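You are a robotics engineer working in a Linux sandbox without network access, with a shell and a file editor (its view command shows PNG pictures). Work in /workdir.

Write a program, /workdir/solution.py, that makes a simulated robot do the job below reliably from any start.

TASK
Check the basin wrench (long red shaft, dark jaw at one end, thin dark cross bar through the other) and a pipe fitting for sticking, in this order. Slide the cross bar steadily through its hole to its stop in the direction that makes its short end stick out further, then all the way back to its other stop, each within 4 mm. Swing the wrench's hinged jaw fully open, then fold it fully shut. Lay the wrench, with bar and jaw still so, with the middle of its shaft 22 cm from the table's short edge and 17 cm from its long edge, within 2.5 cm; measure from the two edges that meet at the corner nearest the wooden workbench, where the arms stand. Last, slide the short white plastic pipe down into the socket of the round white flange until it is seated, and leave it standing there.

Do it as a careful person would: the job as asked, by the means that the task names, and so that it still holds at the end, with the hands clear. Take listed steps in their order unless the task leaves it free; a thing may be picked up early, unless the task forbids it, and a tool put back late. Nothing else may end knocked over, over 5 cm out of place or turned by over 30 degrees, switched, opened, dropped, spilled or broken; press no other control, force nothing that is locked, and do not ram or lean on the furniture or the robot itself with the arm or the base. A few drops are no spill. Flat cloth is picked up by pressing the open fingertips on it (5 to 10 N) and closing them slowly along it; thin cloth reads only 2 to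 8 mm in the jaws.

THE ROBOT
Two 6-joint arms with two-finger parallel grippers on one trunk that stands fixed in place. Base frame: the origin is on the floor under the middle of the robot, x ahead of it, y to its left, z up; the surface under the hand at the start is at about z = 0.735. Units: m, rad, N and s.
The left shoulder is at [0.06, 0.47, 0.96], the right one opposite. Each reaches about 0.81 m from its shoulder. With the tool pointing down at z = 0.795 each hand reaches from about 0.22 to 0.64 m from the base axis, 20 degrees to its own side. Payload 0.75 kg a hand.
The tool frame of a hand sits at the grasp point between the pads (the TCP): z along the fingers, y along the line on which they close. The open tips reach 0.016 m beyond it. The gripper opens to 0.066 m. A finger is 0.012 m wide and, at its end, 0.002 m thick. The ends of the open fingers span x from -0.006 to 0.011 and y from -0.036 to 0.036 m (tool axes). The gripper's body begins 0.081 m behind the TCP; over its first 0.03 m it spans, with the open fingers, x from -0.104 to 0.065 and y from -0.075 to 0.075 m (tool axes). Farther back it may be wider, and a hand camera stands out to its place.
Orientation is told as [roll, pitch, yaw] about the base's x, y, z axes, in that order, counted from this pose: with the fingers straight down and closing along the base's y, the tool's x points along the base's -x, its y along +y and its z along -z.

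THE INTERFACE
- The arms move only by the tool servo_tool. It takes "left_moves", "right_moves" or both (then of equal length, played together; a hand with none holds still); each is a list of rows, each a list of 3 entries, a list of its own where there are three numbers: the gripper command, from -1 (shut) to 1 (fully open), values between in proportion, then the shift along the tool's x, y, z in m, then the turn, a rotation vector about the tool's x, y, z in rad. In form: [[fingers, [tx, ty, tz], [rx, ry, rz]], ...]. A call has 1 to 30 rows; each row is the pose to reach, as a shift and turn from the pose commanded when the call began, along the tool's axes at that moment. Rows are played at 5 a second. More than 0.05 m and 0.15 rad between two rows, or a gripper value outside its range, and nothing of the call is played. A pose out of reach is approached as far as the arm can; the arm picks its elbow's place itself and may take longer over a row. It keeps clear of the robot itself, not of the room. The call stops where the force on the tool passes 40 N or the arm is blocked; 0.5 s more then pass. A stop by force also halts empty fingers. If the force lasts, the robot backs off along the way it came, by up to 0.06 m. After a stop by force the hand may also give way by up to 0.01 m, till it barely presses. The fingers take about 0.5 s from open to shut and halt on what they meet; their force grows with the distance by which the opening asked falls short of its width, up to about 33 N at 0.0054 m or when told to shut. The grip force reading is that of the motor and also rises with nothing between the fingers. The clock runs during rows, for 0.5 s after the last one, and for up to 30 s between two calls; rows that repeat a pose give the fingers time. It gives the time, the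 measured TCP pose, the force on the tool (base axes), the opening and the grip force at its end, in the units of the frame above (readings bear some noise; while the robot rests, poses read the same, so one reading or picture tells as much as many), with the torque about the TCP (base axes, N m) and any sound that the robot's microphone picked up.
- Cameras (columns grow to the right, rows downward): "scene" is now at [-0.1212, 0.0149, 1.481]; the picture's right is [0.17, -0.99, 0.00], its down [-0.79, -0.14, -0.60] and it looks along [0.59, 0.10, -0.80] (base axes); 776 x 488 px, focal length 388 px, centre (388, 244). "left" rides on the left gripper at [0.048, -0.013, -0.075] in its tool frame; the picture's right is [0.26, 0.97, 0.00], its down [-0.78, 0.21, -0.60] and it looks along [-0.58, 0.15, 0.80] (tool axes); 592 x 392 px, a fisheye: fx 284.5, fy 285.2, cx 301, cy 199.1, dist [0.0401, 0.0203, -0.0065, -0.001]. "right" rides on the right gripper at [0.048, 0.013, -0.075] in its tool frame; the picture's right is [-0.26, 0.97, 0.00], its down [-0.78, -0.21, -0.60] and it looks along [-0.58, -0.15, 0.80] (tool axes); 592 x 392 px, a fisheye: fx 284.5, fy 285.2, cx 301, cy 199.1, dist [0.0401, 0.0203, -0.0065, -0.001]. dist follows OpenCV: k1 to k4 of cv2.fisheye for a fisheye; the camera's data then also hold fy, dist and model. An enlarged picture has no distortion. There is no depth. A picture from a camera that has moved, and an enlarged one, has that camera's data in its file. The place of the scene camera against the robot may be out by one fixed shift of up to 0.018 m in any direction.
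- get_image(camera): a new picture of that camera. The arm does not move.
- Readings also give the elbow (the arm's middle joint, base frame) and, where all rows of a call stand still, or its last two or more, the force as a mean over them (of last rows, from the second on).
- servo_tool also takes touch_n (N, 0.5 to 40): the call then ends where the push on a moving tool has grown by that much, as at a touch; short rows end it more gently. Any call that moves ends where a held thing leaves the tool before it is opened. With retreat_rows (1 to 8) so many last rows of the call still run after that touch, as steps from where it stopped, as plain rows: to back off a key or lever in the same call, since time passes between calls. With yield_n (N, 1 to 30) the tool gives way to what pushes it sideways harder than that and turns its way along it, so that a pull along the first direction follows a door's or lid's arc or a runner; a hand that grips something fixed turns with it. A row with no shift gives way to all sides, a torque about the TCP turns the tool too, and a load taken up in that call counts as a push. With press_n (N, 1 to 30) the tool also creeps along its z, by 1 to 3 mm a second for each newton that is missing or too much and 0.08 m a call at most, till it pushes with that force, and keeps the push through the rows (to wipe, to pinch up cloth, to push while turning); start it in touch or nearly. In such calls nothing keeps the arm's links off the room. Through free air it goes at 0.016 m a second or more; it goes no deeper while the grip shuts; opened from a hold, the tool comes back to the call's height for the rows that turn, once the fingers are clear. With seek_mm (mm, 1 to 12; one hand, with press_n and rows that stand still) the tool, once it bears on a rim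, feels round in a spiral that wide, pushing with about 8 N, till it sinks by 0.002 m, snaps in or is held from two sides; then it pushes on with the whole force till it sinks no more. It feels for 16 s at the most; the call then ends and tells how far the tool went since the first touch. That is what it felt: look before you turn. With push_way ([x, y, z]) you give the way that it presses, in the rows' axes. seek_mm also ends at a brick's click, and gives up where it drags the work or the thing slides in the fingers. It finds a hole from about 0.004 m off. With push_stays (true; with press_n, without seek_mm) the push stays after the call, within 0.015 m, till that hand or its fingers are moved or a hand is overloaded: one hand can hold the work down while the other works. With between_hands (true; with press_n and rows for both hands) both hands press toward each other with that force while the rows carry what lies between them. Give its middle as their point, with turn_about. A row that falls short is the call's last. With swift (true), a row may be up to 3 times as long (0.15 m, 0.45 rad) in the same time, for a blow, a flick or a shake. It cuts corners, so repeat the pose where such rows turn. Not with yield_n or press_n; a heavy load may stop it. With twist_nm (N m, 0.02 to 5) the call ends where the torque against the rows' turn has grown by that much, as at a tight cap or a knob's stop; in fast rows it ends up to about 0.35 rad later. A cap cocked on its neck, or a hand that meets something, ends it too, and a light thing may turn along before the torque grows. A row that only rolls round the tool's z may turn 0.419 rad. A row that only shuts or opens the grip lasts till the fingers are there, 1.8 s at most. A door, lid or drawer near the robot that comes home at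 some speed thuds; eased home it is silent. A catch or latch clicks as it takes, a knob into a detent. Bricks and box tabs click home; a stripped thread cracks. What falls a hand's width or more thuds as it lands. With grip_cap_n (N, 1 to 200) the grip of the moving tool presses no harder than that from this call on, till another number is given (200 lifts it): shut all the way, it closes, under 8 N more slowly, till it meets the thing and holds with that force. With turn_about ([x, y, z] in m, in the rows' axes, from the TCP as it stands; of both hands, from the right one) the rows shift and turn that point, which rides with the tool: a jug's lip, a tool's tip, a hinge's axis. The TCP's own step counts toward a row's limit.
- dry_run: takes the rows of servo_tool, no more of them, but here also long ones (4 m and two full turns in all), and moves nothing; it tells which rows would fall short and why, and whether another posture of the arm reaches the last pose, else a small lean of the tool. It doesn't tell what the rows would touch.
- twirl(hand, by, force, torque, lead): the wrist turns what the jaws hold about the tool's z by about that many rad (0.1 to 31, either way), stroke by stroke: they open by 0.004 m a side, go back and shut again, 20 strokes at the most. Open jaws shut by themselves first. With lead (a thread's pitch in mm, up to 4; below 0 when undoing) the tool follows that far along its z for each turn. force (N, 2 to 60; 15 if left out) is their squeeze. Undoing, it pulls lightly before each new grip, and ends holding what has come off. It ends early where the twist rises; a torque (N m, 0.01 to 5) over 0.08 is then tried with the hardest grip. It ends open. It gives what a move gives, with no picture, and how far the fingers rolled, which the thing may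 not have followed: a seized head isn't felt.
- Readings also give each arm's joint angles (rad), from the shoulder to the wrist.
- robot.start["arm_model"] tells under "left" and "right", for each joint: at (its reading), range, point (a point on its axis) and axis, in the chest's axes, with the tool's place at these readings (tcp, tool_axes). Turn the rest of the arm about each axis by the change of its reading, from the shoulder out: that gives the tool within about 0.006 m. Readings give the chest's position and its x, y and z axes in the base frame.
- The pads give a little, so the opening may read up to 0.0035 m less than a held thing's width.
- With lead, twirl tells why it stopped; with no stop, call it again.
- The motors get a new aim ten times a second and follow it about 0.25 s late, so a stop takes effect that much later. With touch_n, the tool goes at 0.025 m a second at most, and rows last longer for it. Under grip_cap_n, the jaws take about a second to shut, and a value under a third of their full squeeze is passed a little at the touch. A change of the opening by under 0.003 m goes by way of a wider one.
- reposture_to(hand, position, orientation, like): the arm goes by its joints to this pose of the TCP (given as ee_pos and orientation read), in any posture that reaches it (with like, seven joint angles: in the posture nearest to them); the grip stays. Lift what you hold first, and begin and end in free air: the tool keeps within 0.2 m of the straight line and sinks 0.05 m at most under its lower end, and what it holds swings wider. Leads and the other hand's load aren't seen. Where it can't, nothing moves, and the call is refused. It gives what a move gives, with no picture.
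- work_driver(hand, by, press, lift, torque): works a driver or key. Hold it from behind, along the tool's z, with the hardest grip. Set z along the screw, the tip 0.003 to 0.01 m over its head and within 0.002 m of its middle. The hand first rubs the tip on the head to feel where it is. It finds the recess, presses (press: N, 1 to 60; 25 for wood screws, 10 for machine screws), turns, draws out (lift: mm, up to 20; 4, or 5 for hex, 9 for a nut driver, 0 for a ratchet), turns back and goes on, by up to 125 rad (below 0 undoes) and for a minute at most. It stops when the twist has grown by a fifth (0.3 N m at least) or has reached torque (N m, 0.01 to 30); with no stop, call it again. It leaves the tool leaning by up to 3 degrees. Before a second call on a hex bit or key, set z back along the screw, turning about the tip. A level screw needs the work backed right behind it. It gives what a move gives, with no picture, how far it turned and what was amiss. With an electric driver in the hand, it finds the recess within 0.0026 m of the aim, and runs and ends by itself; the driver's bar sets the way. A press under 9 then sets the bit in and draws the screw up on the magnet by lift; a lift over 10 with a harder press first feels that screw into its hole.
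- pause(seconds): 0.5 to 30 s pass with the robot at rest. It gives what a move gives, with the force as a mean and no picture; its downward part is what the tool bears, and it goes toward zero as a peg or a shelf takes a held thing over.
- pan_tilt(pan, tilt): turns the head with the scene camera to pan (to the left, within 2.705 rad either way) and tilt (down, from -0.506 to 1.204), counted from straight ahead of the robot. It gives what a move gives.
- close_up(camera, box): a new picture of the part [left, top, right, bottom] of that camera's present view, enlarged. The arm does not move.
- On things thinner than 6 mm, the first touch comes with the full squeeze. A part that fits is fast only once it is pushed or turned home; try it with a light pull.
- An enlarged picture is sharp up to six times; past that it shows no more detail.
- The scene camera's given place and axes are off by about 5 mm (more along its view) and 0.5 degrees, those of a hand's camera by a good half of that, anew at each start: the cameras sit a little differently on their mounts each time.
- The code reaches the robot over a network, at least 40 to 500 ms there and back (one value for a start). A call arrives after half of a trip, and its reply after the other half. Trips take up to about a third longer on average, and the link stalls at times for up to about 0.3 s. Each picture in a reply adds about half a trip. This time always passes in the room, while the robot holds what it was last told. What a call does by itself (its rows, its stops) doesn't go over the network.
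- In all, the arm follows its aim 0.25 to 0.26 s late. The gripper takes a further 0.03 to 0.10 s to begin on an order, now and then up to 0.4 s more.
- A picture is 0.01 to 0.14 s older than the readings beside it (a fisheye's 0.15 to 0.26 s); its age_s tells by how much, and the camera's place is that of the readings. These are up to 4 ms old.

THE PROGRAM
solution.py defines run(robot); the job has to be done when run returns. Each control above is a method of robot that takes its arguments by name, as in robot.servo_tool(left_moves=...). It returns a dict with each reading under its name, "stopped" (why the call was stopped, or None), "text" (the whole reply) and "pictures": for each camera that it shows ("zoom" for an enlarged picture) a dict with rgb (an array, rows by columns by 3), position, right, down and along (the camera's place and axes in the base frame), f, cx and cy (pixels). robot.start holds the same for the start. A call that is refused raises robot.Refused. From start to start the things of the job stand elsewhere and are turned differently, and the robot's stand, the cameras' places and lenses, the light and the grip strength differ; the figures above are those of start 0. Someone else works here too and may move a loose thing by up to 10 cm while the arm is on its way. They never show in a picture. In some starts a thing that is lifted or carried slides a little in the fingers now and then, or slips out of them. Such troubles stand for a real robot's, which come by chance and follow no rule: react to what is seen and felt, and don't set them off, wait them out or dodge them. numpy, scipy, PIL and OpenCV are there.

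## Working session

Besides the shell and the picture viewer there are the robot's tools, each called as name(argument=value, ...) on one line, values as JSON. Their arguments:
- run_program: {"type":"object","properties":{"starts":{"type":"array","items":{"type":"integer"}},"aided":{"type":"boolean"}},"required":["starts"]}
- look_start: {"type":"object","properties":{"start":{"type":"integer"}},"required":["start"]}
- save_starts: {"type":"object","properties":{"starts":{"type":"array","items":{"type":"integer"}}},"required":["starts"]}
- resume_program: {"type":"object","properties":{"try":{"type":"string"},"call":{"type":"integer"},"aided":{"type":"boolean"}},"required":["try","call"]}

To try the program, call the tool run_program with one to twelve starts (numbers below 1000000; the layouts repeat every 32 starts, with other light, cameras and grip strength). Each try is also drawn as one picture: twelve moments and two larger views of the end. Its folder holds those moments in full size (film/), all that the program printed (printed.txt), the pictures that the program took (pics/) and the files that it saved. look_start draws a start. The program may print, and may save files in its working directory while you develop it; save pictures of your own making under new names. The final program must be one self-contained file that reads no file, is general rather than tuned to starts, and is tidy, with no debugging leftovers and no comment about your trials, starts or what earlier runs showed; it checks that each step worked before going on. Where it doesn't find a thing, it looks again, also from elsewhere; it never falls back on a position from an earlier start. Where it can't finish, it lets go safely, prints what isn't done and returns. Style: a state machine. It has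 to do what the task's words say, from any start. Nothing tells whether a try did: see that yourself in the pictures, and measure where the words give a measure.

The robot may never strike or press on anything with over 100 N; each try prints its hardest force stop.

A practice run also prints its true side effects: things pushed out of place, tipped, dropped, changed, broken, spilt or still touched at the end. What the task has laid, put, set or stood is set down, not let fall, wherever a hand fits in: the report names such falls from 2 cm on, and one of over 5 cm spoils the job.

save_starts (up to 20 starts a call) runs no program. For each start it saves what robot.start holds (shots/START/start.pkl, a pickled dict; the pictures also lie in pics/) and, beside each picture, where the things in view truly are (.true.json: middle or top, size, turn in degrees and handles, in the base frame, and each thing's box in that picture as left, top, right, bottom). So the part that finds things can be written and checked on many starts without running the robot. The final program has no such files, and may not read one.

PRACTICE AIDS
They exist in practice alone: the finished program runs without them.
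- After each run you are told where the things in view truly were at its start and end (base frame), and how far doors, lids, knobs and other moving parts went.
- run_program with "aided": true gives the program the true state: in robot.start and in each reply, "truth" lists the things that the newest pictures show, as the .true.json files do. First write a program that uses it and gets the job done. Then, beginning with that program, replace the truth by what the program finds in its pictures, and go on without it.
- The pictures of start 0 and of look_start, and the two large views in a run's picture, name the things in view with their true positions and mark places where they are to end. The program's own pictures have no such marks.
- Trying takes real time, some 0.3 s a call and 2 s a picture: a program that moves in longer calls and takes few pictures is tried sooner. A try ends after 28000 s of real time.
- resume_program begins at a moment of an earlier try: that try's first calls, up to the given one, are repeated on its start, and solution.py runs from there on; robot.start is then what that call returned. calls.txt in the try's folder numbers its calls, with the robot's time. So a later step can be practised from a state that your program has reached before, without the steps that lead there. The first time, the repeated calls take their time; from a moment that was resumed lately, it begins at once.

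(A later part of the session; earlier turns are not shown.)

```bash
cd /workdir; ls; wc -l src/*; cat tools/build.sh; cat src/g_job.py
```

```text
__pycache__
pics
runs
scratch
shots
solution.py
src
start0
tools
  177 src/a_geo.py
  135 src/b_fit.py
  332 src/c_arm.py
  287 src/d_things.py
  141 src/e_bench.py
  234 src/f_plan.py
  516 src/g_job.py
   63 src/z_dev.py
 1885 total
#!/bin/bash
# usage: build.sh [extra.py]   |   build.sh final   |   build.sh resume runs/NNN/ck_x.pkl
cd /workdir
if [ "$1" = final ]; then cat src/[a-y]_*.py | grep -v '# dev$' | sed 's/  # final$//' > solution.py
elif [ "$1" = resume ]; then cat src/[a-z]_*.py | grep -v '# final$' > solution.py
cat >> solution.py <<EOT
def run(robot):
    D = restore(Spy(robot), '/workdir/$2')
    D['job'].run_from(getattr(D['job'], D['name']))
EOT
else cat src/[a-z]_*.py $1 | grep -v '# final$' > solution.py; fi
python3 -m py_compile solution.py
# ---------------------------------------------------------------- the job

CALIBRATION_VIEWS = [(0.24, 0, 0, 0), (0.24, 0.9, -0.3, 0), (0.26, 1.2, -0.2, -0.35), (0.22, 0.3, -0.5, 0.3), (0.28, -0.3, 0, -0.3),
                     (0.24, -1.0, -0.2, 0.3), (0.22, -0.8, -0.4, 0), (0.26, 0, -0.6, 0)]
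SLACK = {SLIDE: 0.0025, ANGLE: np.radians(4)}
BAR_OVERSHOOT, JAW_OVERSHOOT = 0.005, np.radians(4)
BAR_PRESS = 0.004
GOAL_SLACK = 0.016
FLANGE_LEEWAY = 0.04
PIPE_BOX = (120, 0, 480, 340)
FINE_REACHES = (0.004, 0.002, 0.001, 0.0005)
ENTRY_TILT, ENTRY_SHORT = 0.25, 0.003
ENTRY = [(-0.003, 1, 1), (-0.001, 1, 1), (0.001, 1, 1), (0.002, 1, 0.7), (0.003, 1, 0.4), (0.004, 1, 0.1), (0.005, 1, -0.2), (0.006, 0.9, -0.4), (0.007, 0.75, -0.4)]
TRIES = 7


class Job:
    """A state machine: each state does a piece of work and returns the next state."""

    def __init__(self, robot):
        self.robot = robot
        self.arms = [Arm(robot, side) for side in ('left', 'right')]
        self.bench = Bench(robot)
        self.wrench, self.flange, self.pipe = self.bench.things
        self.planner = Planner(self.bench, [])
        self.steps = {self.slide_bar_out: 'slide the cross bar out to its stop',
                      self.slide_bar_back: 'slide the cross bar back to its other stop',
                      self.swing_jaw: 'swing the jaw open and fold it shut',
                      self.lay_wrench: 'lay the wrench at its place',
                      self.seat_pipe: 'seat the pipe in the flange'}
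        self.done = set()
        self.visits = collections.Counter()
        self.out = list(self.arms)
        self.in_hand = self.held_pipe = None
        self.flange_home = None
        self.pipe_may_stand = False

    def run(self):
        self.run_from(self.set_up)  # dev
    def run_from(self, state):  # dev
        state = self.set_up  # final
        while state is not None:
            checkpoint(self, state.__name__)  # dev
            self.visits[state] += 1
            if self.visits[state] > TRIES * (4 if state in (self.survey, self.recover) else 1):
                state = self.give_up
            log('==', state.__name__, report(self.robot))  # dev
            try:
                state = state()
                save_kept()  # dev
            except (Trouble, self.robot.Refused) as trouble:
                print('Trouble:', trouble)
                save_kept()  # dev
                state = self.recover

    def next_step(self):
        return next((step for step in self.steps if step not in self.done), self.check_all)

    def finish(self, step):
        self.done.add(step)
        self.planner.tried.clear()

    # ------------------------------------------------------------ states

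    def set_up(self):
        """Finds the table, the wrench and its goal; each try looks another way."""
        bench = self.bench
        self.park()
        bench.find_table((0.0, 0.3, -0.3)[(self.visits[self.set_up] - 1) % 3])
        tiles = bench.tiles()
        if not bench.find(self.wrench, tiles, bench.middles, 0.25):
            raise Trouble('the wrench is not found')
        bench.find_goal(tiles)
        bench.find(self.flange, tiles, bench.middles, 0.25)
        return self.calibrate

    def calibrate(self):
        """Calibrates the arms that reach the work, and lines them up with the scene camera by the things that both see."""
        bench = self.bench
        for arm in self.arms:
            if arm in self.planner.arms or norm((bench.goal - arm.shoulder)[:2]) > 0.7:
                continue
            marks = [(thing, thing.x) for thing in (self.wrench, self.flange) if bench.confirm(thing)]
            target = (bench.goal + self.wrench.x[:3]) / 2
            poses = [arm.viewpoint(target, *view) for view in CALIBRATION_VIEWS]
            views = [self.look_from(arm, T) for T in poses if T is not None]
            self.park()
            if len(views) < 6 or not arm.calibrate(views):
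                raise Trouble('the %s arm could not be calibrated' % arm.side)
            self.line_up(arm, views, [thing for thing, x in marks if bench.confirm(thing) and norm((thing.x - x)[:2]) < 0.003])
            self.planner.arms.append(arm)
        return self.survey

    def survey(self):
        """Finds where everything lies now."""
        bench = self.bench
        self.park()
        tiles = bench.tiles()
        for thing in bench.things:
            if thing is self.pipe and self.pipe_may_stand and self.pipe_stands():
                continue
            if not bench.confirm(thing) and not (bench.find(thing, tiles, bench.middles, 0.25) and bench.confirm(thing)):
                self.sweep(thing)
        if self.flange_home is None or norm((self.flange.x - self.flange_home)[:2]) > FLANGE_LEEWAY + 0.008:
            self.flange_home = self.flange.x
        bench.map_clutter(tiles)
        return self.next_step()

    def slide_bar_out(self):
        return self.slide_bar(self.slide_bar_out, BAR_TRAVEL, BAR_TRAVEL + BAR_OVERSHOOT)

    def slide_bar_back(self):
        return self.slide_bar(self.slide_bar_back, 0.0, -BAR_OVERSHOOT)

    def swing_jaw(self):
        """Swings the jaw to its open stop and back in one grip, for it does not stay open by itself."""
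        wrench = self.wrench
        plan = self.plan_with_room(lambda x: self.planner.swinging(x, JAW_TRAVEL + JAW_OVERSHOOT))
        arm, T = plan.arm, self.approach(plan)
        self.grasp(plan, T)
        self.in_hand = None
        arm.follow(jaw_stroke(wrench.x, T, JAW_TRAVEL + JAW_OVERSHOOT), free=False)
        log('   stroke', arm.width, report(self.robot))  # dev
        wrench.x[ANGLE] = JAW_TRAVEL
        seen = wrench.track([arm.look()]) or self.bench.confirm(wrench)
        wrench.x[ANGLE] = wrap(yaw_of(arm.pose @ inv(plan.hold)) - wrench.x[3])
        log('   open', seen, np.degrees(wrench.x[ANGLE]).round(1), report(self.robot))  # dev
        opened = seen and self.holds(plan) and abs(wrench.x[ANGLE] - JAW_TRAVEL) < SLACK[ANGLE]
        arm.follow(jaw_stroke(wrench.x, arm.pose, -JAW_OVERSHOOT), free=False)
        log('   stroke', arm.width, report(self.robot))  # dev
        if self.ends_at(plan, ANGLE, 0.0) and opened:
            self.finish(self.swing_jaw)
        return self.next_step()

    def lay_wrench(self):
        """Clears the wrench's place of the pipe and the flange, then carries it there."""
        planner, wrench, flange, pipe = self.planner, self.wrench, self.flange, self.pipe
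        self.plan_with_room(planner.lifting)
        _, berth = planner.berth(self.flange_home)
        if berth is None:
            raise Trouble('the wrench cannot be carried to its place')
        log('berth', round(_, 2), ((berth[:2] - self.bench.goal[:2]) * 1000).round(), np.degrees(berth[3]).round())  # dev
        taken = wrench.discs(berth) + [0, 0, 0, 0.006]
        moves = [(wrench, berth)]
        if disc_gap(flange.discs(top=False), taken) < -0.002:
            options = planner.places(flange, self.flange_home, FLANGE_LEEWAY, 0.004, 0)
            moves.insert(0, (flange, planner.free_place(flange, options, taken, but=(wrench, pipe), margin=0)[1]))
            taken = np.vstack([taken, flange.discs(moves[0][1])])
        if disc_gap(pipe.discs(top=False), taken) < 0.002:
            moves.insert(0, (pipe, self.pipe_place(taken)[1]))
        for thing, target in moves:
            self.carry(thing, target)
        return self.check_wrench

    def check_wrench(self):
        """Makes sure of the wrench's place, and that the bar and the jaw have stayed at their stops."""
        wrench = self.wrench
        self.park()
        if not self.bench.confirm(wrench):
            raise Trouble('the wrench is not where it was laid')
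        lies_right = self.wrench_lies_right()
        for j, step, point in ((SLIDE, self.slide_bar_back, (-0.115, -0.005, 0)), (ANGLE, self.swing_jaw, (0.13, -0.01, 0))):
            if not (wrench.seen[j] and wrench.x[j] < SLACK[j]):
                self.inspect(apply(wrench.pose, point), j)
            if wrench.x[j] > SLACK[j]:
                self.done.discard(step)
        if lies_right and self.next_step() == self.lay_wrench:
            self.finish(self.lay_wrench)
        return self.survey

    def seat_pipe(self):
        """Takes up the pipe, from a better place if need be, and turns it upright by the socket."""
        planner, pipe = self.planner, self.pipe
        plan = planner.seating_cost()(pipe.x)
        if plan.cost > 2.0:
            cost, place = self.pipe_place(np.zeros((0, 4)))
            if cost < plan.cost - 0.5:
                self.carry(pipe, place)
                return self.seat_pipe
        arm = plan.arm
        self.grasp(plan, self.approach(plan))
        _, T = planner.seat(arm, plan.hold)
        self.held_pipe = held_frame(inv(plan.hold), T)
        arm.go(raised(arm.pose, 0.035), 0.007)
        self.pipe_may_stand = True
        arm.travel(past_socket(T), 0.045, apply(self.held_pipe, Pipe.bodies[0][0][0]))
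        return self.find_socket

    def find_socket(self):
        """Looks at the socket past the pipe."""
        arm = self.in_hand[0].arm
        arm.go(past_socket(self.hung(arm, PLATE_TOP)), 0.006)
        self.sight_joint(arm, first=True)
        return self.enter_socket

    def enter_socket(self):
        """Dips the low edge of the tilted pipe into the socket, and slides it on to the far wall till the whole end drops in."""
        arm = self.in_hand[0].arm
        arm.go(self.hung(arm, BOSS_TOP + 0.015, ENTRY_TILT, ENTRY_SHORT), 0.005)
        for _ in range(3):
            arm.go(self.hung(arm, BOSS_TOP + 0.006, ENTRY_TILT, ENTRY_SHORT), 0.004)
            off = self.sight_joint(arm)
            if abs(off @ arm.pose[:3, 1]) < 0.001:
                break
        arm.follow([self.hung(arm, BOSS_TOP - depth, tilt * ENTRY_TILT, short * ENTRY_SHORT) for depth, tilt, short in ENTRY], free=False)
        if self.sight_joint(arm)[2] < -0.002:
            return self.push_home
        arm.go(raised(arm.pose, 0.03), 0.005)
        return self.find_socket

    def push_home(self):
        """Sets the pipe upright, slides it down till it bears on its seat, and lets go."""
        arm = self.in_hand[0].arm
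        arm.go(self.hung(arm, BOSS_TOP - 0.01), 0.002, free=False)
        T = self.hung(arm, PLATE_TOP)
        arm.go(raised(T, -0.005), 0.002, free=False)
        log('   in', (gap(T, arm.pose) * 1000).round(1), report(self.robot))  # dev
        if arm.pose[2, 3] > T[2, 3] + 0.005:
            arm.go(raised(arm.pose, 0.04), 0.004)
            return self.find_socket
        self.let_go(arm, 0.045, -arm.pose[:3, 2])
        arm.go(raised(arm.pose, 0.07))
        return self.check_all

    def check_all(self):
        """With the hands clear, makes sure that everything holds."""
        self.park()
        if not self.pipe_stands():
            raise Trouble('the pipe is not seated')
        if not (self.bench.confirm(self.wrench) and self.wrench_lies_right()):
            self.done.discard(self.lay_wrench)
            raise Trouble('the wrench is not at its place')
        print('The job is done.')

    def recover(self):
        self.free_hands()
        if self.bench.goal is None:
            return self.set_up
        return self.survey if self.visits[self.survey] else self.calibrate

    def give_up(self):
        try:
            self.free_hands()
            self.park()
        except (Trouble, self.robot.Refused) as trouble:
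            print('Trouble:', trouble)
        print('Not done:', '; '.join(text for step, text in self.steps.items() if step not in self.done) or 'the last check')

    # ------------------------------------------------------------ looking

    def look_from(self, arm, T):
        self.bring(arm, T)
        return arm.look()

    def line_up(self, arm, views, things):
        """Shifts and turns an arm's frame so that it has these things where the scene camera has them."""
        for thing in things:
            seen = copy.copy(thing)
            if seen.track(views, radius=0.04):
                yaw = thing.x[3] - seen.x[3]
                arm.base = flat_frame(*thing.x[:3], yaw) @ frame(p=-seen.x[:3])
                log('lined up', arm.side, thing.name, ((thing.x - seen.x)[:4] * 1000).round(1))  # dev
                return
        raise Trouble('the %s arm could not be lined up with the scene camera' % arm.side)

    def sweep(self, thing):
        """Looks for a thing with the hands' cameras, all over the table within reach, the nearest places first."""
        bench = self.bench
        targets = [bench.goal + (dx, dy, 0) for dx in (-0.17, 0, 0.17) for dy in np.arange(-2, 3) * 0.17]
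        for target in sorted(targets, key=lambda p: norm((p - thing.x[:3])[:2])):
            arm = min(self.planner.arms, key=lambda a: norm(a.shoulder - target))
            T = arm.viewpoint(target, 0.25) if bench.table.inside(target) > -0.03 else None
            if T is not None and bench.find(thing, [self.look_from(arm, T)], [target], 0.14):
                return
        raise Trouble('the %s is not found' % thing.name)

    def inspect(self, point, j):
        """Measures the bar or the jaw from close by."""
        wrench = self.wrench
        options = [(arm.cost([T]) + (arm not in self.out), arm, T) for arm in self.planner.arms for yaw in (0, 0.7, -0.7)
                   for T in [arm.viewpoint(point, 0.19, yaw)] if T is not None]
        for _, arm, T in sorted(options, key=first_of)[:3]:
            if wrench.track([self.look_from(arm, T)]) and wrench.seen[j]:
                return
        raise Trouble('the wrench is unclear')

    def wrench_lies_right(self):
        log('off goal', ((self.wrench.x[:2] - self.bench.goal[:2]) * 1000).round(1))  # dev
        return norm(self.wrench.x[:2] - self.bench.goal[:2]) < GOAL_SLACK

    def pipe_stands(self):
        """Tells, and keeps in mind, whether the scene camera shows the pipe seated."""
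        flange = self.flange
        view = self.bench.look(flange.x, 0.14)
        keep('stands', [view], x=flange.x)  # dev
        self.done.discard(self.seat_pipe)
        for dx, dy in itertools.product((0, -0.006, 0.006), repeat=2):
            fit = Fit([view], STANDING, standing_poses, np.r_[flange.x[:2] + (dx, dy), 0, 0, 0], STANDING_SPREAD, flange.reaches)
            log('   stands', (fit.x * 1000).round(1), [round(float(fit.support(b)), 2) for b in range(3)])  # dev
            if fit.support(0) > 0.5 and fit.support(2) > 0.85 and abs(fit.x[2]) < 0.003:
                self.done.add(self.seat_pipe)
                self.pipe.x = np.r_[fit.x[:2], self.pipe.x[2:]]
                return True
        return False

    # ------------------------------------------------------------ moving

    def bring(self, arm, T):
        """Takes an empty hand to a pose, with the other arm out of the way."""
        self.park(but=arm)
        far = arm not in self.out
        self.out = [arm]
        arm.travel(T, 0.22 if far else 0.14 if self.pipe_may_stand else 0.07)

    def park(self, but=None):
        for arm in [arm for arm in self.out if arm is not but]:
            arm.travel(frame(DOWN, (0.3, np.sign(arm.shoulder[1]) * 0.55, 1.05)), 0.25)
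            self.out.remove(arm)

    def approach(self, plan):
        """Hovers over a grip till the hand's camera shows that the thing lies still under it. Gives the grip's pose."""
        if plan.arm is None:
            raise Trouble('no hand can take a grip that is needed')
        arm, thing = plan.arm, plan.thing
        T = thing.poses(thing.x)[plan.part] @ plan.hold
        log('plan', thing.name, plan.part, round(plan.cost, 2), arm.side, np.degrees(arm.joint_path([T])[0]).round())  # dev
        self.planner.tried.append((arm, T))
        for _ in range(5):
            if not thing.track([self.look_from(arm, raised(T, HOVER))]):
                thing.misses.append(thing.x)
                raise Trouble('the %s is not where it was' % thing.name)
            last, T = T, thing.poses(thing.x)[plan.part] @ plan.hold
            if norm(gap(last, T)[:3]) < 0.005:
                return T
        raise Trouble('the %s does not lie still' % thing.name)

    def grasp(self, plan, T):
        arm = plan.arm
        arm.grip(plan.grip.opening)
        arm.go(raised(T, 0.03))
        for height in (0.02, 0.01, 0):
            arm.go(raised(T, height), 0.005, free=height > 0)
            if arm.pose[2, 3] - T[2, 3] > height + 0.003:
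                arm.go(raised(T, height - 0.001), free=False)
            log('   down', (gap(raised(T, height), arm.pose) * 1000).round(1))  # dev
            if arm.pose[2, 3] - T[2, 3] > height + 0.0045:
                raise Trouble('the fingers came down on something')
        arm.grip(0)
        log('   held', arm.width, (gap(T, arm.pose) * 1000).round(1), report(self.robot))  # dev
        if not self.holds(plan):
            raise Trouble('the fingers missed the %s' % plan.thing.name)
        self.in_hand = plan, T

    def let_go(self, arm, opening, way=Z):
        arm.relax()
        arm.grip(opening)
        self.in_hand = None
        arm.go(shifted(arm.pose, way * HOVER), 0.012)
        arm.grip(OPEN)

    def holds(self, plan):
        return abs(plan.arm.width - plan.grip.width) < 0.004

    def slide_bar(self, step, stop, beyond):
        """Slides the bar against a stop in one even stroke, pressing it down lightly so that the wrench stays put."""
        wrench = self.wrench
        plan = self.plan_with_room(lambda x: self.planner.sliding(x, beyond))
        T = self.approach(plan)
        self.grasp(plan, T)
        self.in_hand = None
        plan.arm.follow(bar_stroke(wrench.x, raised(T, -BAR_PRESS), beyond), free=False)
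        log('   stroke', (gap(bar_stroke(wrench.x, T, beyond)[-1], plan.arm.pose) * 1000).round(1), plan.arm.width, report(self.robot))  # dev
        if self.ends_at(plan, SLIDE, stop):
            self.finish(step)
        return self.next_step()

    def ends_at(self, plan, j, stop):
        """Lets go of the bar or the jaw, and tells whether it is seen at this stop."""
        wrench, point = self.wrench, plan.arm.pose[:3, 3]
        wrench.x[j] = stop
        self.let_go(plan.arm, plan.grip.opening)
        if not (wrench.track([plan.arm.look()]) and wrench.seen[j]):
            self.inspect(point, j)
        return abs(wrench.x[j] - stop) < SLACK[j]

    def plan_with_room(self, plan_at):
        """The plan for some work on the wrench. Where that is cramped, it is first carried to a better place, well off its goal."""
        wrench, planner = self.wrench, self.planner
        plan = plan_at(wrench.x)
        if plan.cost > 1.8:
            options = [x for x in planner.places(wrench, wrench.x, 0.2, 0.02, 0.7) if norm(x[:2] - self.bench.goal[:2]) > 0.045]
            cost, place = planner.free_place(wrench, options, np.zeros((0, 4)), lambda x: plan_at(x).cost,
                                             lambda x: 0.4 * planner.swinging(x, JAW_TRAVEL).cost, lambda x: 0.3 * planner.lifting(x).cost)
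            log('room', round(plan.cost, 2), round(cost, 2), place)  # dev
            if cost < plan.cost - 0.2:
                self.carry(wrench, place)
                return plan_at(wrench.x)
        return plan

    def pipe_place(self, avoid):
        seating = self.planner.seating_cost()
        options = self.planner.places(self.pipe, self.pipe.x, 0.26, 0.02, 1.5)
        return self.planner.free_place(self.pipe, options, avoid, lambda x: seating(x).cost)

    def carry(self, thing, target):
        """Carries a thing low over the table and sets it down."""
        if target is None:
            raise Trouble('there is no place for the %s' % thing.name)
        plan = self.planner.carrying(thing, target)
        arm, T = plan.arm, self.approach(plan)
        _, lift = self.planner.passage(thing, target, self.planner.passages(thing, target), arm, T)
        self.grasp(plan, T)
        T = raised(T, arm.pose[2, 3] - T[2, 3])
        way = carried(thing, target, T, 0.01 if lift else 0.004, 0.05)
        E = way[-1]
        if lift:
            arm.weight = thing.weight
            arm.go(raised(T, LOW_LIFT), 0.005)
            log('   lifted', lift, (gap(raised(T, LOW_LIFT), arm.pose) * 1000).round(1), report(self.robot))  # dev
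            if arm.pose[2, 3] < T[2, 3] + LOW_LIFT / 2:
                arm.strength = arm.moment(arm.q + arm.zero, thing.weight) - 0.4
                raise Trouble('the %s is too heavy at this reach' % thing.name)
            arm.go(raised(T, lift), 0.006)
        arm.follow([raised(P, lift) for P in way], free=lift > 0)
        log('   carried', (gap(raised(E, lift), arm.pose) * 1000).round(1), arm.width, report(self.robot))  # dev
        if norm(gap(raised(E, lift), arm.pose)[:2]) > 0.012 or not self.holds(plan):
            self.planner.blocked.append((thing, lift))
            raise Trouble('the %s caught on something' % thing.name)
        self.in_hand = plan, E
        arm.go(raised(E, min(lift, 0.007)), 0.004, free=lift > 0)
        arm.go(raised(E, -0.002), 0.0025, free=False)
        log('   set', (gap(E, arm.pose) * 1000).round(1), report(self.robot))  # dev
        self.let_go(arm, plan.grip.opening)
        thing.x = np.r_[target[:4], thing.x[4:]]
        if not thing.track([arm.look()]):
            raise Trouble('the %s is not where it was set down' % thing.name)

    def hung(self, arm, height, tilt=0.0, short=0.0):
        """The tool's pose at which the held pipe's lower end is at this height over the flange's origin.
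        The pipe may lean away from the hand, and its end fall short of the middle."""
        T = arm.pose
        ahead = unit(T[:3, 2] * [1, 1, 0])
        T = frame(turn(np.cross(Z, ahead) * tilt) @ turn(np.cross((T @ self.held_pipe)[:3, 0], -Z)) @ T[:3, :3], T[:3, 3])
        return shifted(T, self.flange.x[:3] + Z * height - ahead * short - apply(T @ self.held_pipe, X * PIPE_LENGTH / 2))

    def sight_joint(self, arm, first=False):
        """Looks at the held pipe and the socket. Gives the way from the middle of the socket's mouth to the pipe's lower end."""
        view = arm.look(PIPE_BOX)
        self.sight_pipe(arm, view, first)
        self.sight_socket(view, view.pose @ inv(arm.mount) @ self.held_pipe, first)
        off = apply(arm.pose @ self.held_pipe, X * PIPE_LENGTH / 2) - self.flange.x[:3] - Z * BOSS_TOP
        log('   off', (off * 1000).round(1), 'side %.1f' % (off @ arm.pose[:3, 1] * 1000), report(self.robot).split('|', 3)[-1])  # dev
        keep('insert', [view], G=self.held_pipe, tool=arm.pose, socket=self.flange.x[:3], mount=arm.mount, first=first)  # dev
        return off

    def sight_pipe(self, arm, view, first):
        """Corrects the pipe's pose in the tool's frame. It is taken not to have tipped in the fingers unless that fits clearly better."""
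        view = copy.copy(view)
        view.pose = arm.mount

        def poses(x):
            return [self.held_pipe @ frame(turn([0, x[3], x[4]]), x[:3])]

        def fit(along, tilt, play):
            return Fit([view], Pipe.bodies, poses, [along, 0, 0, tilt, 0], [0.006, 0.0006, 0.002, play, 0.01], FINE_REACHES)

        firm = max((fit(along, 0, 0) for along in (0, -0.005, 0.005)), key=Fit.support)
        loose = max((fit(along, tilt, 0.03) for along in (0, -0.01, 0.01) for tilt in (0, -0.1, 0.1, -0.2, 0.2)), key=Fit.support)
        best = loose if loose.support() > firm.support() + 0.08 else firm
        log('   pipe', (best.x * 1000).round(1), round(float(firm.support()), 2), round(float(loose.support()), 2))  # dev
        if best.support() < 0.6:
            raise Trouble('the pipe is not in the fingers as it should be')
        self.held_pipe = poses(best.x * (1 if first or best is loose else 0.6))[0]

    def sight_socket(self, view, pipe_pose, first):
        """Corrects the flange's place: widely at first, and later, when the pipe hides much of it, only nearby."""
        flange = self.flange

        def support(fit):
            return (fit.support(0) + fit.support(1)) / 2

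        shifts = itertools.product(np.arange(-2, 3) * 0.005, repeat=2) if first else [(0, 0)]
        fit = max((Fit([view], flange.bodies + [Pipe.bodies[0][:1]], lambda x: flange.poses(x) + [pipe_pose], flange.x + (dx, dy, 0, 0),
                       (0.005, 0.005, 0.0005, 0), FINE_REACHES[0 if first else 1:]) for dx, dy in shifts), key=support)
        log('   socket', ((fit.x - flange.x) * 1000).round(1), [round(float(fit.support(b)), 2) for b in range(2)])  # dev
        if support(fit) > 0.65:
            flange.x = np.r_[fit.x[:2], flange.x[2:]]
        elif first:
            raise Trouble('the flange is not where it was')

    def free_hands(self):
        """Sets down what a hand holds, opens the fingers and lifts them clear."""
        held, self.in_hand = self.in_hand, None
        if held is not None and held[0].arm.width > held[0].grip.width - 0.004:
            plan, T = held
            arm = plan.arm
            load = apply(inv(plan.hold), np.vstack([part[0] for part in plan.thing.bodies[0]]))
            if (arm.pose @ inv(plan.hold))[2, 2] < 0.8:
                arm.go(raised(arm.pose, 0.04), 0.005)
                arm.travel(raised(T, 0.03), 0.045, load)
            arm.go(raised(T, max(0.0, arm.pose[2, 3] - T[2, 3])), 0.01)
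            arm.go(T, 0.003, free=False)
        for arm in self.out:
            if arm.fingers < 1:
                self.let_go(arm, max(arm.width + 0.015, 0.03))


def held_frame(G, T):
    """The held pipe's pose in the tool's frame, with +x toward the end that is down at the tool's pose T, and y along the tool's."""
    axis = G[:3, 0] * -np.sign((T @ G)[2, 0])
    return frame(np.array([axis, Y, np.cross(axis, Y)]).T, G[:3, 3])


def run(robot):
    robot = Spy(robot)  # dev
    Job(robot).run()
```

```bash
cd /workdir; cat src/a_geo.py src/b_fit.py
```

```text
import collections
import copy
import itertools
import time  # dev

import cv2
import numpy as np
from scipy.optimize import least_squares
from scipy.spatial.transform import Rotation

X, Y, Z = np.eye(3)
DOWN = np.diag([-1.0, 1.0, -1.0])
TABLE = 0.735


class Trouble(Exception):
    """A step did not go as it should."""


# ---------------------------------------------------------------- geometry

def first_of(row):
    return row[0]


def norm(v):
    return np.linalg.norm(v, axis=-1)


def unit(v):
    v = np.asarray(v, float)
    return v / (norm(v)[..., None] + 1e-12)


def turn(rotvec):
    return cv2.Rodrigues(np.array(rotvec, float))[0]


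def rotvec(R):
    return Rotation.from_matrix(R).as_rotvec()


def nearest_rotation(M):
    u, _, vt = np.linalg.svd(M)
    return u @ vt


def frame(R=np.eye(3), p=(0, 0, 0)):
    T = np.eye(4)
    T[:3, :3], T[:3, 3] = R, p
    return T


def flat_frame(x, y, z, yaw):
    return frame(turn(Z * yaw), (x, y, z))


def yaw_of(T):
    return np.arctan2(T[1, 0], T[0, 0])


def wrap(angle):
    return (angle + np.pi) % (2 * np.pi) - np.pi


def apply(T, points):
    return np.asarray(points, float) @ T[:3, :3].T + T[:3, 3]


def inv(T):
    return frame(T[:3, :3].T, -T[:3, :3].T @ T[:3, 3])


def shifted(T, d):
    return frame(T[:3, :3], T[:3, 3] + d)


def nudged(T, x):
    """T shifted by x[:3] and turned about its own origin by x[3:], both in the outer axes."""
    return frame(turn(x[3:6]) @ T[:3, :3], T[:3, 3] + x[:3])


def swung(T, point, rotation):
    """T turned about a point."""
    R = turn(rotation)
    return frame(R, point - R @ point) @ T


def gap(A, B):
    """The shift and turn that nudge A to B."""
    return np.r_[B[:3, 3] - A[:3, 3], rotvec(B[:3, :3] @ A[:3, :3].T)]


def between(A, B, step=0.01, angle=0.05):
    """Poses on the straight way from A to B, without A."""
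    g = gap(A, B)
    n = int(max(1, np.ceil(norm(g[:3]) / step), np.ceil(norm(g[3:]) / angle)))
    return [nudged(A, g * i / n) for i in range(1, n + 1)]


def ring(centre, axis, radius, n=32):
    a = unit(axis)
    u = unit(np.cross(a, Z if abs(a[2]) < 0.9 else X))
    t = np.linspace(0, 2 * np.pi, n, endpoint=False)[:, None]
    return np.asarray(centre, float) + radius * (np.cos(t) * u + np.sin(t) * np.cross(a, u))


def rod(a, b, radius, n=32):
    d = np.subtract(b, a)
    return np.vstack([ring(a, d, radius, n), ring(b, d, radius, n)])


def prism(outline, z0, z1):
    return np.array([(x, y, z) for x, y in outline for z in (z0, z1)], float)


def whiteness(rgb):
    """The colour of the lit table: that of a picture's bright parts."""
    colours = rgb[::4, ::4].reshape(-1, 3)
    return np.median(colours[colours.min(1) >= np.percentile(colours.min(1), 92)], 0)


class View:
    """An enlarged (undistorted) picture with its camera."""

    def __init__(self, data):
        self.rgb = data['rgb']
        self.white = whiteness(self.rgb)
        self.f = float(data['f'])
        self.centre = np.array([data['cx'], data['cy']], float)
        axes = np.array([data['right'], data['down'], data['along']], float).T
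        self.told = frame(nearest_rotation(axes), data['position'])
        self.pose = self.told
        self.joints = None
        self.blind = None
        self.features = None

    @property
    def eye(self):
        return self.pose[:3, 3]

    def local(self, points):
        return (np.asarray(points, float) - self.eye) @ self.pose[:3, :3]

    def project(self, points):
        q = self.local(points)
        return q[..., :2] / np.maximum(q[..., 2:], 0.01) * self.f + self.centre

    def local_ray(self, uv):
        m = (np.asarray(uv, float) - self.centre) / self.f
        return unit(np.concatenate([m, np.ones(m.shape[:-1] + (1,))], -1))

    def hit(self, uv, z):
        d = self.local_ray(uv) @ self.pose[:3, :3].T
        return self.eye + d * ((z - self.eye[2]) / d[..., 2])[..., None]

    def shows(self, points):
        uv, size = self.project(points), np.array(self.rgb.shape[1::-1])
        ok = (self.local(points)[..., 2] > 0.03) & ((uv > 3) & (uv < size - 4)).all(-1)
        if self.blind is not None:
            i = np.clip(np.round(uv), 0, size - 1).astype(int)
            ok &= ~self.blind[i[..., 1], i[..., 0]]
        return ok

    def pixels(self):
        return np.dstack(np.meshgrid(*map(np.arange, self.rgb.shape[1::-1])))

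    def from_above(self, middle, n, cell, z):
        """The picture laid on the plane z, n cells each way from the middle (rows run along y), and which cells it shows."""
        s = np.arange(-n, n + 1) * cell
        x, y = np.meshgrid(middle[0] + s, middle[1] + s)
        points = np.dstack([x, y, np.full(x.shape, z)])
        uv = np.clip(self.project(points), -9999, 9999).astype(np.float32)
        smooth = cv2.GaussianBlur(self.rgb, (0, 0), max(0.3, 0.3 * cell * self.f / norm(points[n, n] - self.eye)))
        return cv2.remap(smooth, uv[..., 0], uv[..., 1], cv2.INTER_LINEAR, borderMode=cv2.BORDER_REPLICATE), self.shows(points)


# ---------------------------------------------------------------- fitting models to pictures

RED, DARK, PALE, BRIGHT = range(4)


def edge_features(rgb):
    """Redness, darkness, faint and plain brightness, each in units of a clear edge's slope."""
    L = np.log(cv2.GaussianBlur(rgb.astype(np.float32), (0, 0), 1.0) + 6)
    light = L.mean(2)
    return np.dstack([(L[..., 0] - L[..., 1]) / 0.06, -light / 0.025, light / 0.006, light / 0.05])


def depth_in(hull, points):
    """How far 2D points lie inside a convex polygon (negative outside)."""
    e = unit(np.roll(hull, -1, 0) - hull)
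    d = points[:, None] - hull
    return (e[:, 0] * d[..., 1] - e[:, 1] * d[..., 0]).min(1)


def along_polygon(corners, step):
    sides = np.roll(corners, -1, 0) - corners
    ends = np.r_[0, np.cumsum(norm(sides))]
    s = np.arange(step / 2, ends[-1], step)
    i = np.searchsorted(ends, s, 'right') - 1
    tangents = unit(sides[i])
    return corners[i] + tangents * (s - ends[i])[:, None], tangents


def outline(view, bodies, poses):
    """Edge points as rows of body, point, tangent (in the body's frame) and kind.

    A body is a list of convex parts: corners, kind, spacing of edge points and, for a mere rim, the way it faces.
    Solid parts hide each other; a rim is hidden by later bodies alone."""
    hulls = []
    for b, (parts, T) in enumerate(zip(bodies, poses)):
        for corners, kind, step, *facing in parts:
            world = apply(T, corners)
            if facing and unit(view.eye - world[0]) @ T[:3, :3] @ facing[0] < 0.15:
                continue
            uv = view.project(world)
            i = cv2.convexHull(uv.astype(np.float32), returnPoints=False).ravel()
            if len(i) > 2:
                hulls.append((b, corners[i], uv[i], kind, step, not facing))
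    rows = [np.zeros((0, 8))]
    for n, (b, corners, _, kind, step, solid) in enumerate(hulls):
        points, tangents = along_polygon(corners, step)
        uv = view.project(apply(poses[b], points))
        ok = np.ones(len(uv), bool)
        for m, other in enumerate(hulls):
            if m != n and other[5] and (solid or other[0] > b):
                ok &= depth_in(other[2], uv) < -0.05
        rows.append(np.c_[np.full(len(uv), b), points, tangents, np.full(len(uv), kind)][ok])
    return np.vstack(rows)


def placed(samples, poses, ahead=0.0):
    world = np.empty((len(samples), 3))
    for b, T in enumerate(poses):
        mine = samples[:, 0] == b
        world[mine] = apply(T, samples[mine, 1:4] + ahead * samples[mine, 4:7])
    return world


def find_edges(view, samples, poses, reach):
    """For each edge point: pixel, normal, pixels per metre, and the offsets and strengths of nearby edges."""
    world = placed(samples, poses)
    uv = view.project(world)
    tangent = view.project(placed(samples, poses, 0.001)) - uv
    normal = unit(np.c_[tangent[:, 1], -tangent[:, 0]])
    scale = view.f / view.local(world)[:, 2]
    span = int(np.clip(reach * np.median(scale), 4, 90))
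    steps = np.arange(-span - 5, span + 6)
    kind = samples[:, 7].astype(int)
    if view.features is None:
        view.features = edge_features(view.rgb)
    profile = 0
    for k in np.linspace(-1, 1, 7):
        mid = uv + tangent * k * np.where(kind == RED, 4.0, 0.8)[:, None]
        q = (mid[:, None] + steps[:, None] * normal[:, None]).astype(np.float32)
        strip = cv2.remap(view.features, q[..., 0], q[..., 1], cv2.INTER_LINEAR, borderMode=cv2.BORDER_REPLICATE)
        profile = profile + strip[np.arange(len(uv)), :, kind] / 7
    slope = (profile[:, :-2] - profile[:, 2:]) / 2
    sharp = slope - cv2.filter2D(slope, -1, np.array([[0.5, 0, 0, 0, 0, 0, 0, 0, 0.5]]), borderType=cv2.BORDER_REPLICATE)
    slope = np.where((kind == PALE)[:, None], np.clip(sharp * np.sign(slope), 0, 2 * np.abs(slope)), slope)[:, 3:-3]
    a, b, c = slope[:, :-2], slope[:, 1:-1], slope[:, 2:]
    peak = (b > a) & (b >= c) & (b > 0.3)
    strength = np.where(peak, b * b / (1 + b * b), 0)
    offset = steps[5:-5] + np.where(peak, 0.5 * (a - c) / np.minimum(a - 2 * b + c, -1e-6), 0)
    best = np.argsort(-strength, 1)[:, :6]
    return uv, normal, scale, np.take_along_axis(offset, best, 1), np.take_along_axis(strength, best, 1)


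class Fit:
    """Moves a model till its outline lies on the pictures' edges.

    poses_of(x) gives the bodies' poses; spread tells how far each part of x may be from the guess."""

    def __init__(self, views, bodies, poses_of, guess, spread, reaches=(0.008, 0.004, 0.002)):
        guess, spread = np.array(guess, float), np.array(spread, float)
        free = np.flatnonzero(spread > 0)
        prior = np.diag(spread[free] ** -2.0)
        self.x, self.doubt = guess.copy(), spread.copy()
        self.samples, self.hit = np.zeros((0, 8)), np.zeros(0)
        for reach in reaches:
            poses = poses_of(self.x)
            moved = [poses_of(self.x + 1e-5 * (np.arange(len(guess)) == j)) for j in free]
            rows = []
            for v, view in enumerate(views):
                samples = outline(view, bodies, poses)
                samples = samples[view.shows(placed(samples, poses))]
                if len(samples):
                    uv, normal, scale, offset, strength = find_edges(view, samples, poses, reach)
                    J = np.stack([((view.project(placed(samples, m)) - uv) * normal).sum(1) / 1e-5 for m in moved], 1)
                    rows.append((J, offset, strength, scale, samples, np.c_[np.full(len(uv), v), uv, normal]))
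            if not rows:
                return
            J, offset, strength, scale, self.samples, self.marks = (np.concatenate(c) for c in zip(*rows))
            dx = np.zeros(len(free))
            for s in np.geomspace(reach / 2, max(reach / 10, 0.0002), 14):
                sigma = np.maximum(s * scale, 0.8)
                w = strength * np.exp(-0.5 * ((offset - (J @ dx)[:, None]) / sigma[:, None]) ** 2)
                w *= (0.3 / sigma ** 2 / (w.sum(1) + 0.15))[:, None]
                A = prior + J.T @ (J * w.sum(1)[:, None])
                dx = np.linalg.solve(A, J.T @ (w * offset).sum(1) + prior @ (guess - self.x)[free])
            self.x[free] += dx
            self.doubt[free] = np.sqrt(np.diag(np.linalg.inv(A)))
            near = np.abs(offset - (J @ dx)[:, None]) < np.maximum(0.0007 * scale, 1.5)[:, None]
            self.hit = (strength * near).max(1)

    def support(self, body=None, least=12):
        """The share of a body's outline that lies on edges; 0 if too little of it is in view."""
        hit = self.hit if body is None else self.hit[self.samples[:, 0] == body]
        return hit.sum() / max(len(hit), least) if len(hit) >= least / 2 else 0.0
```

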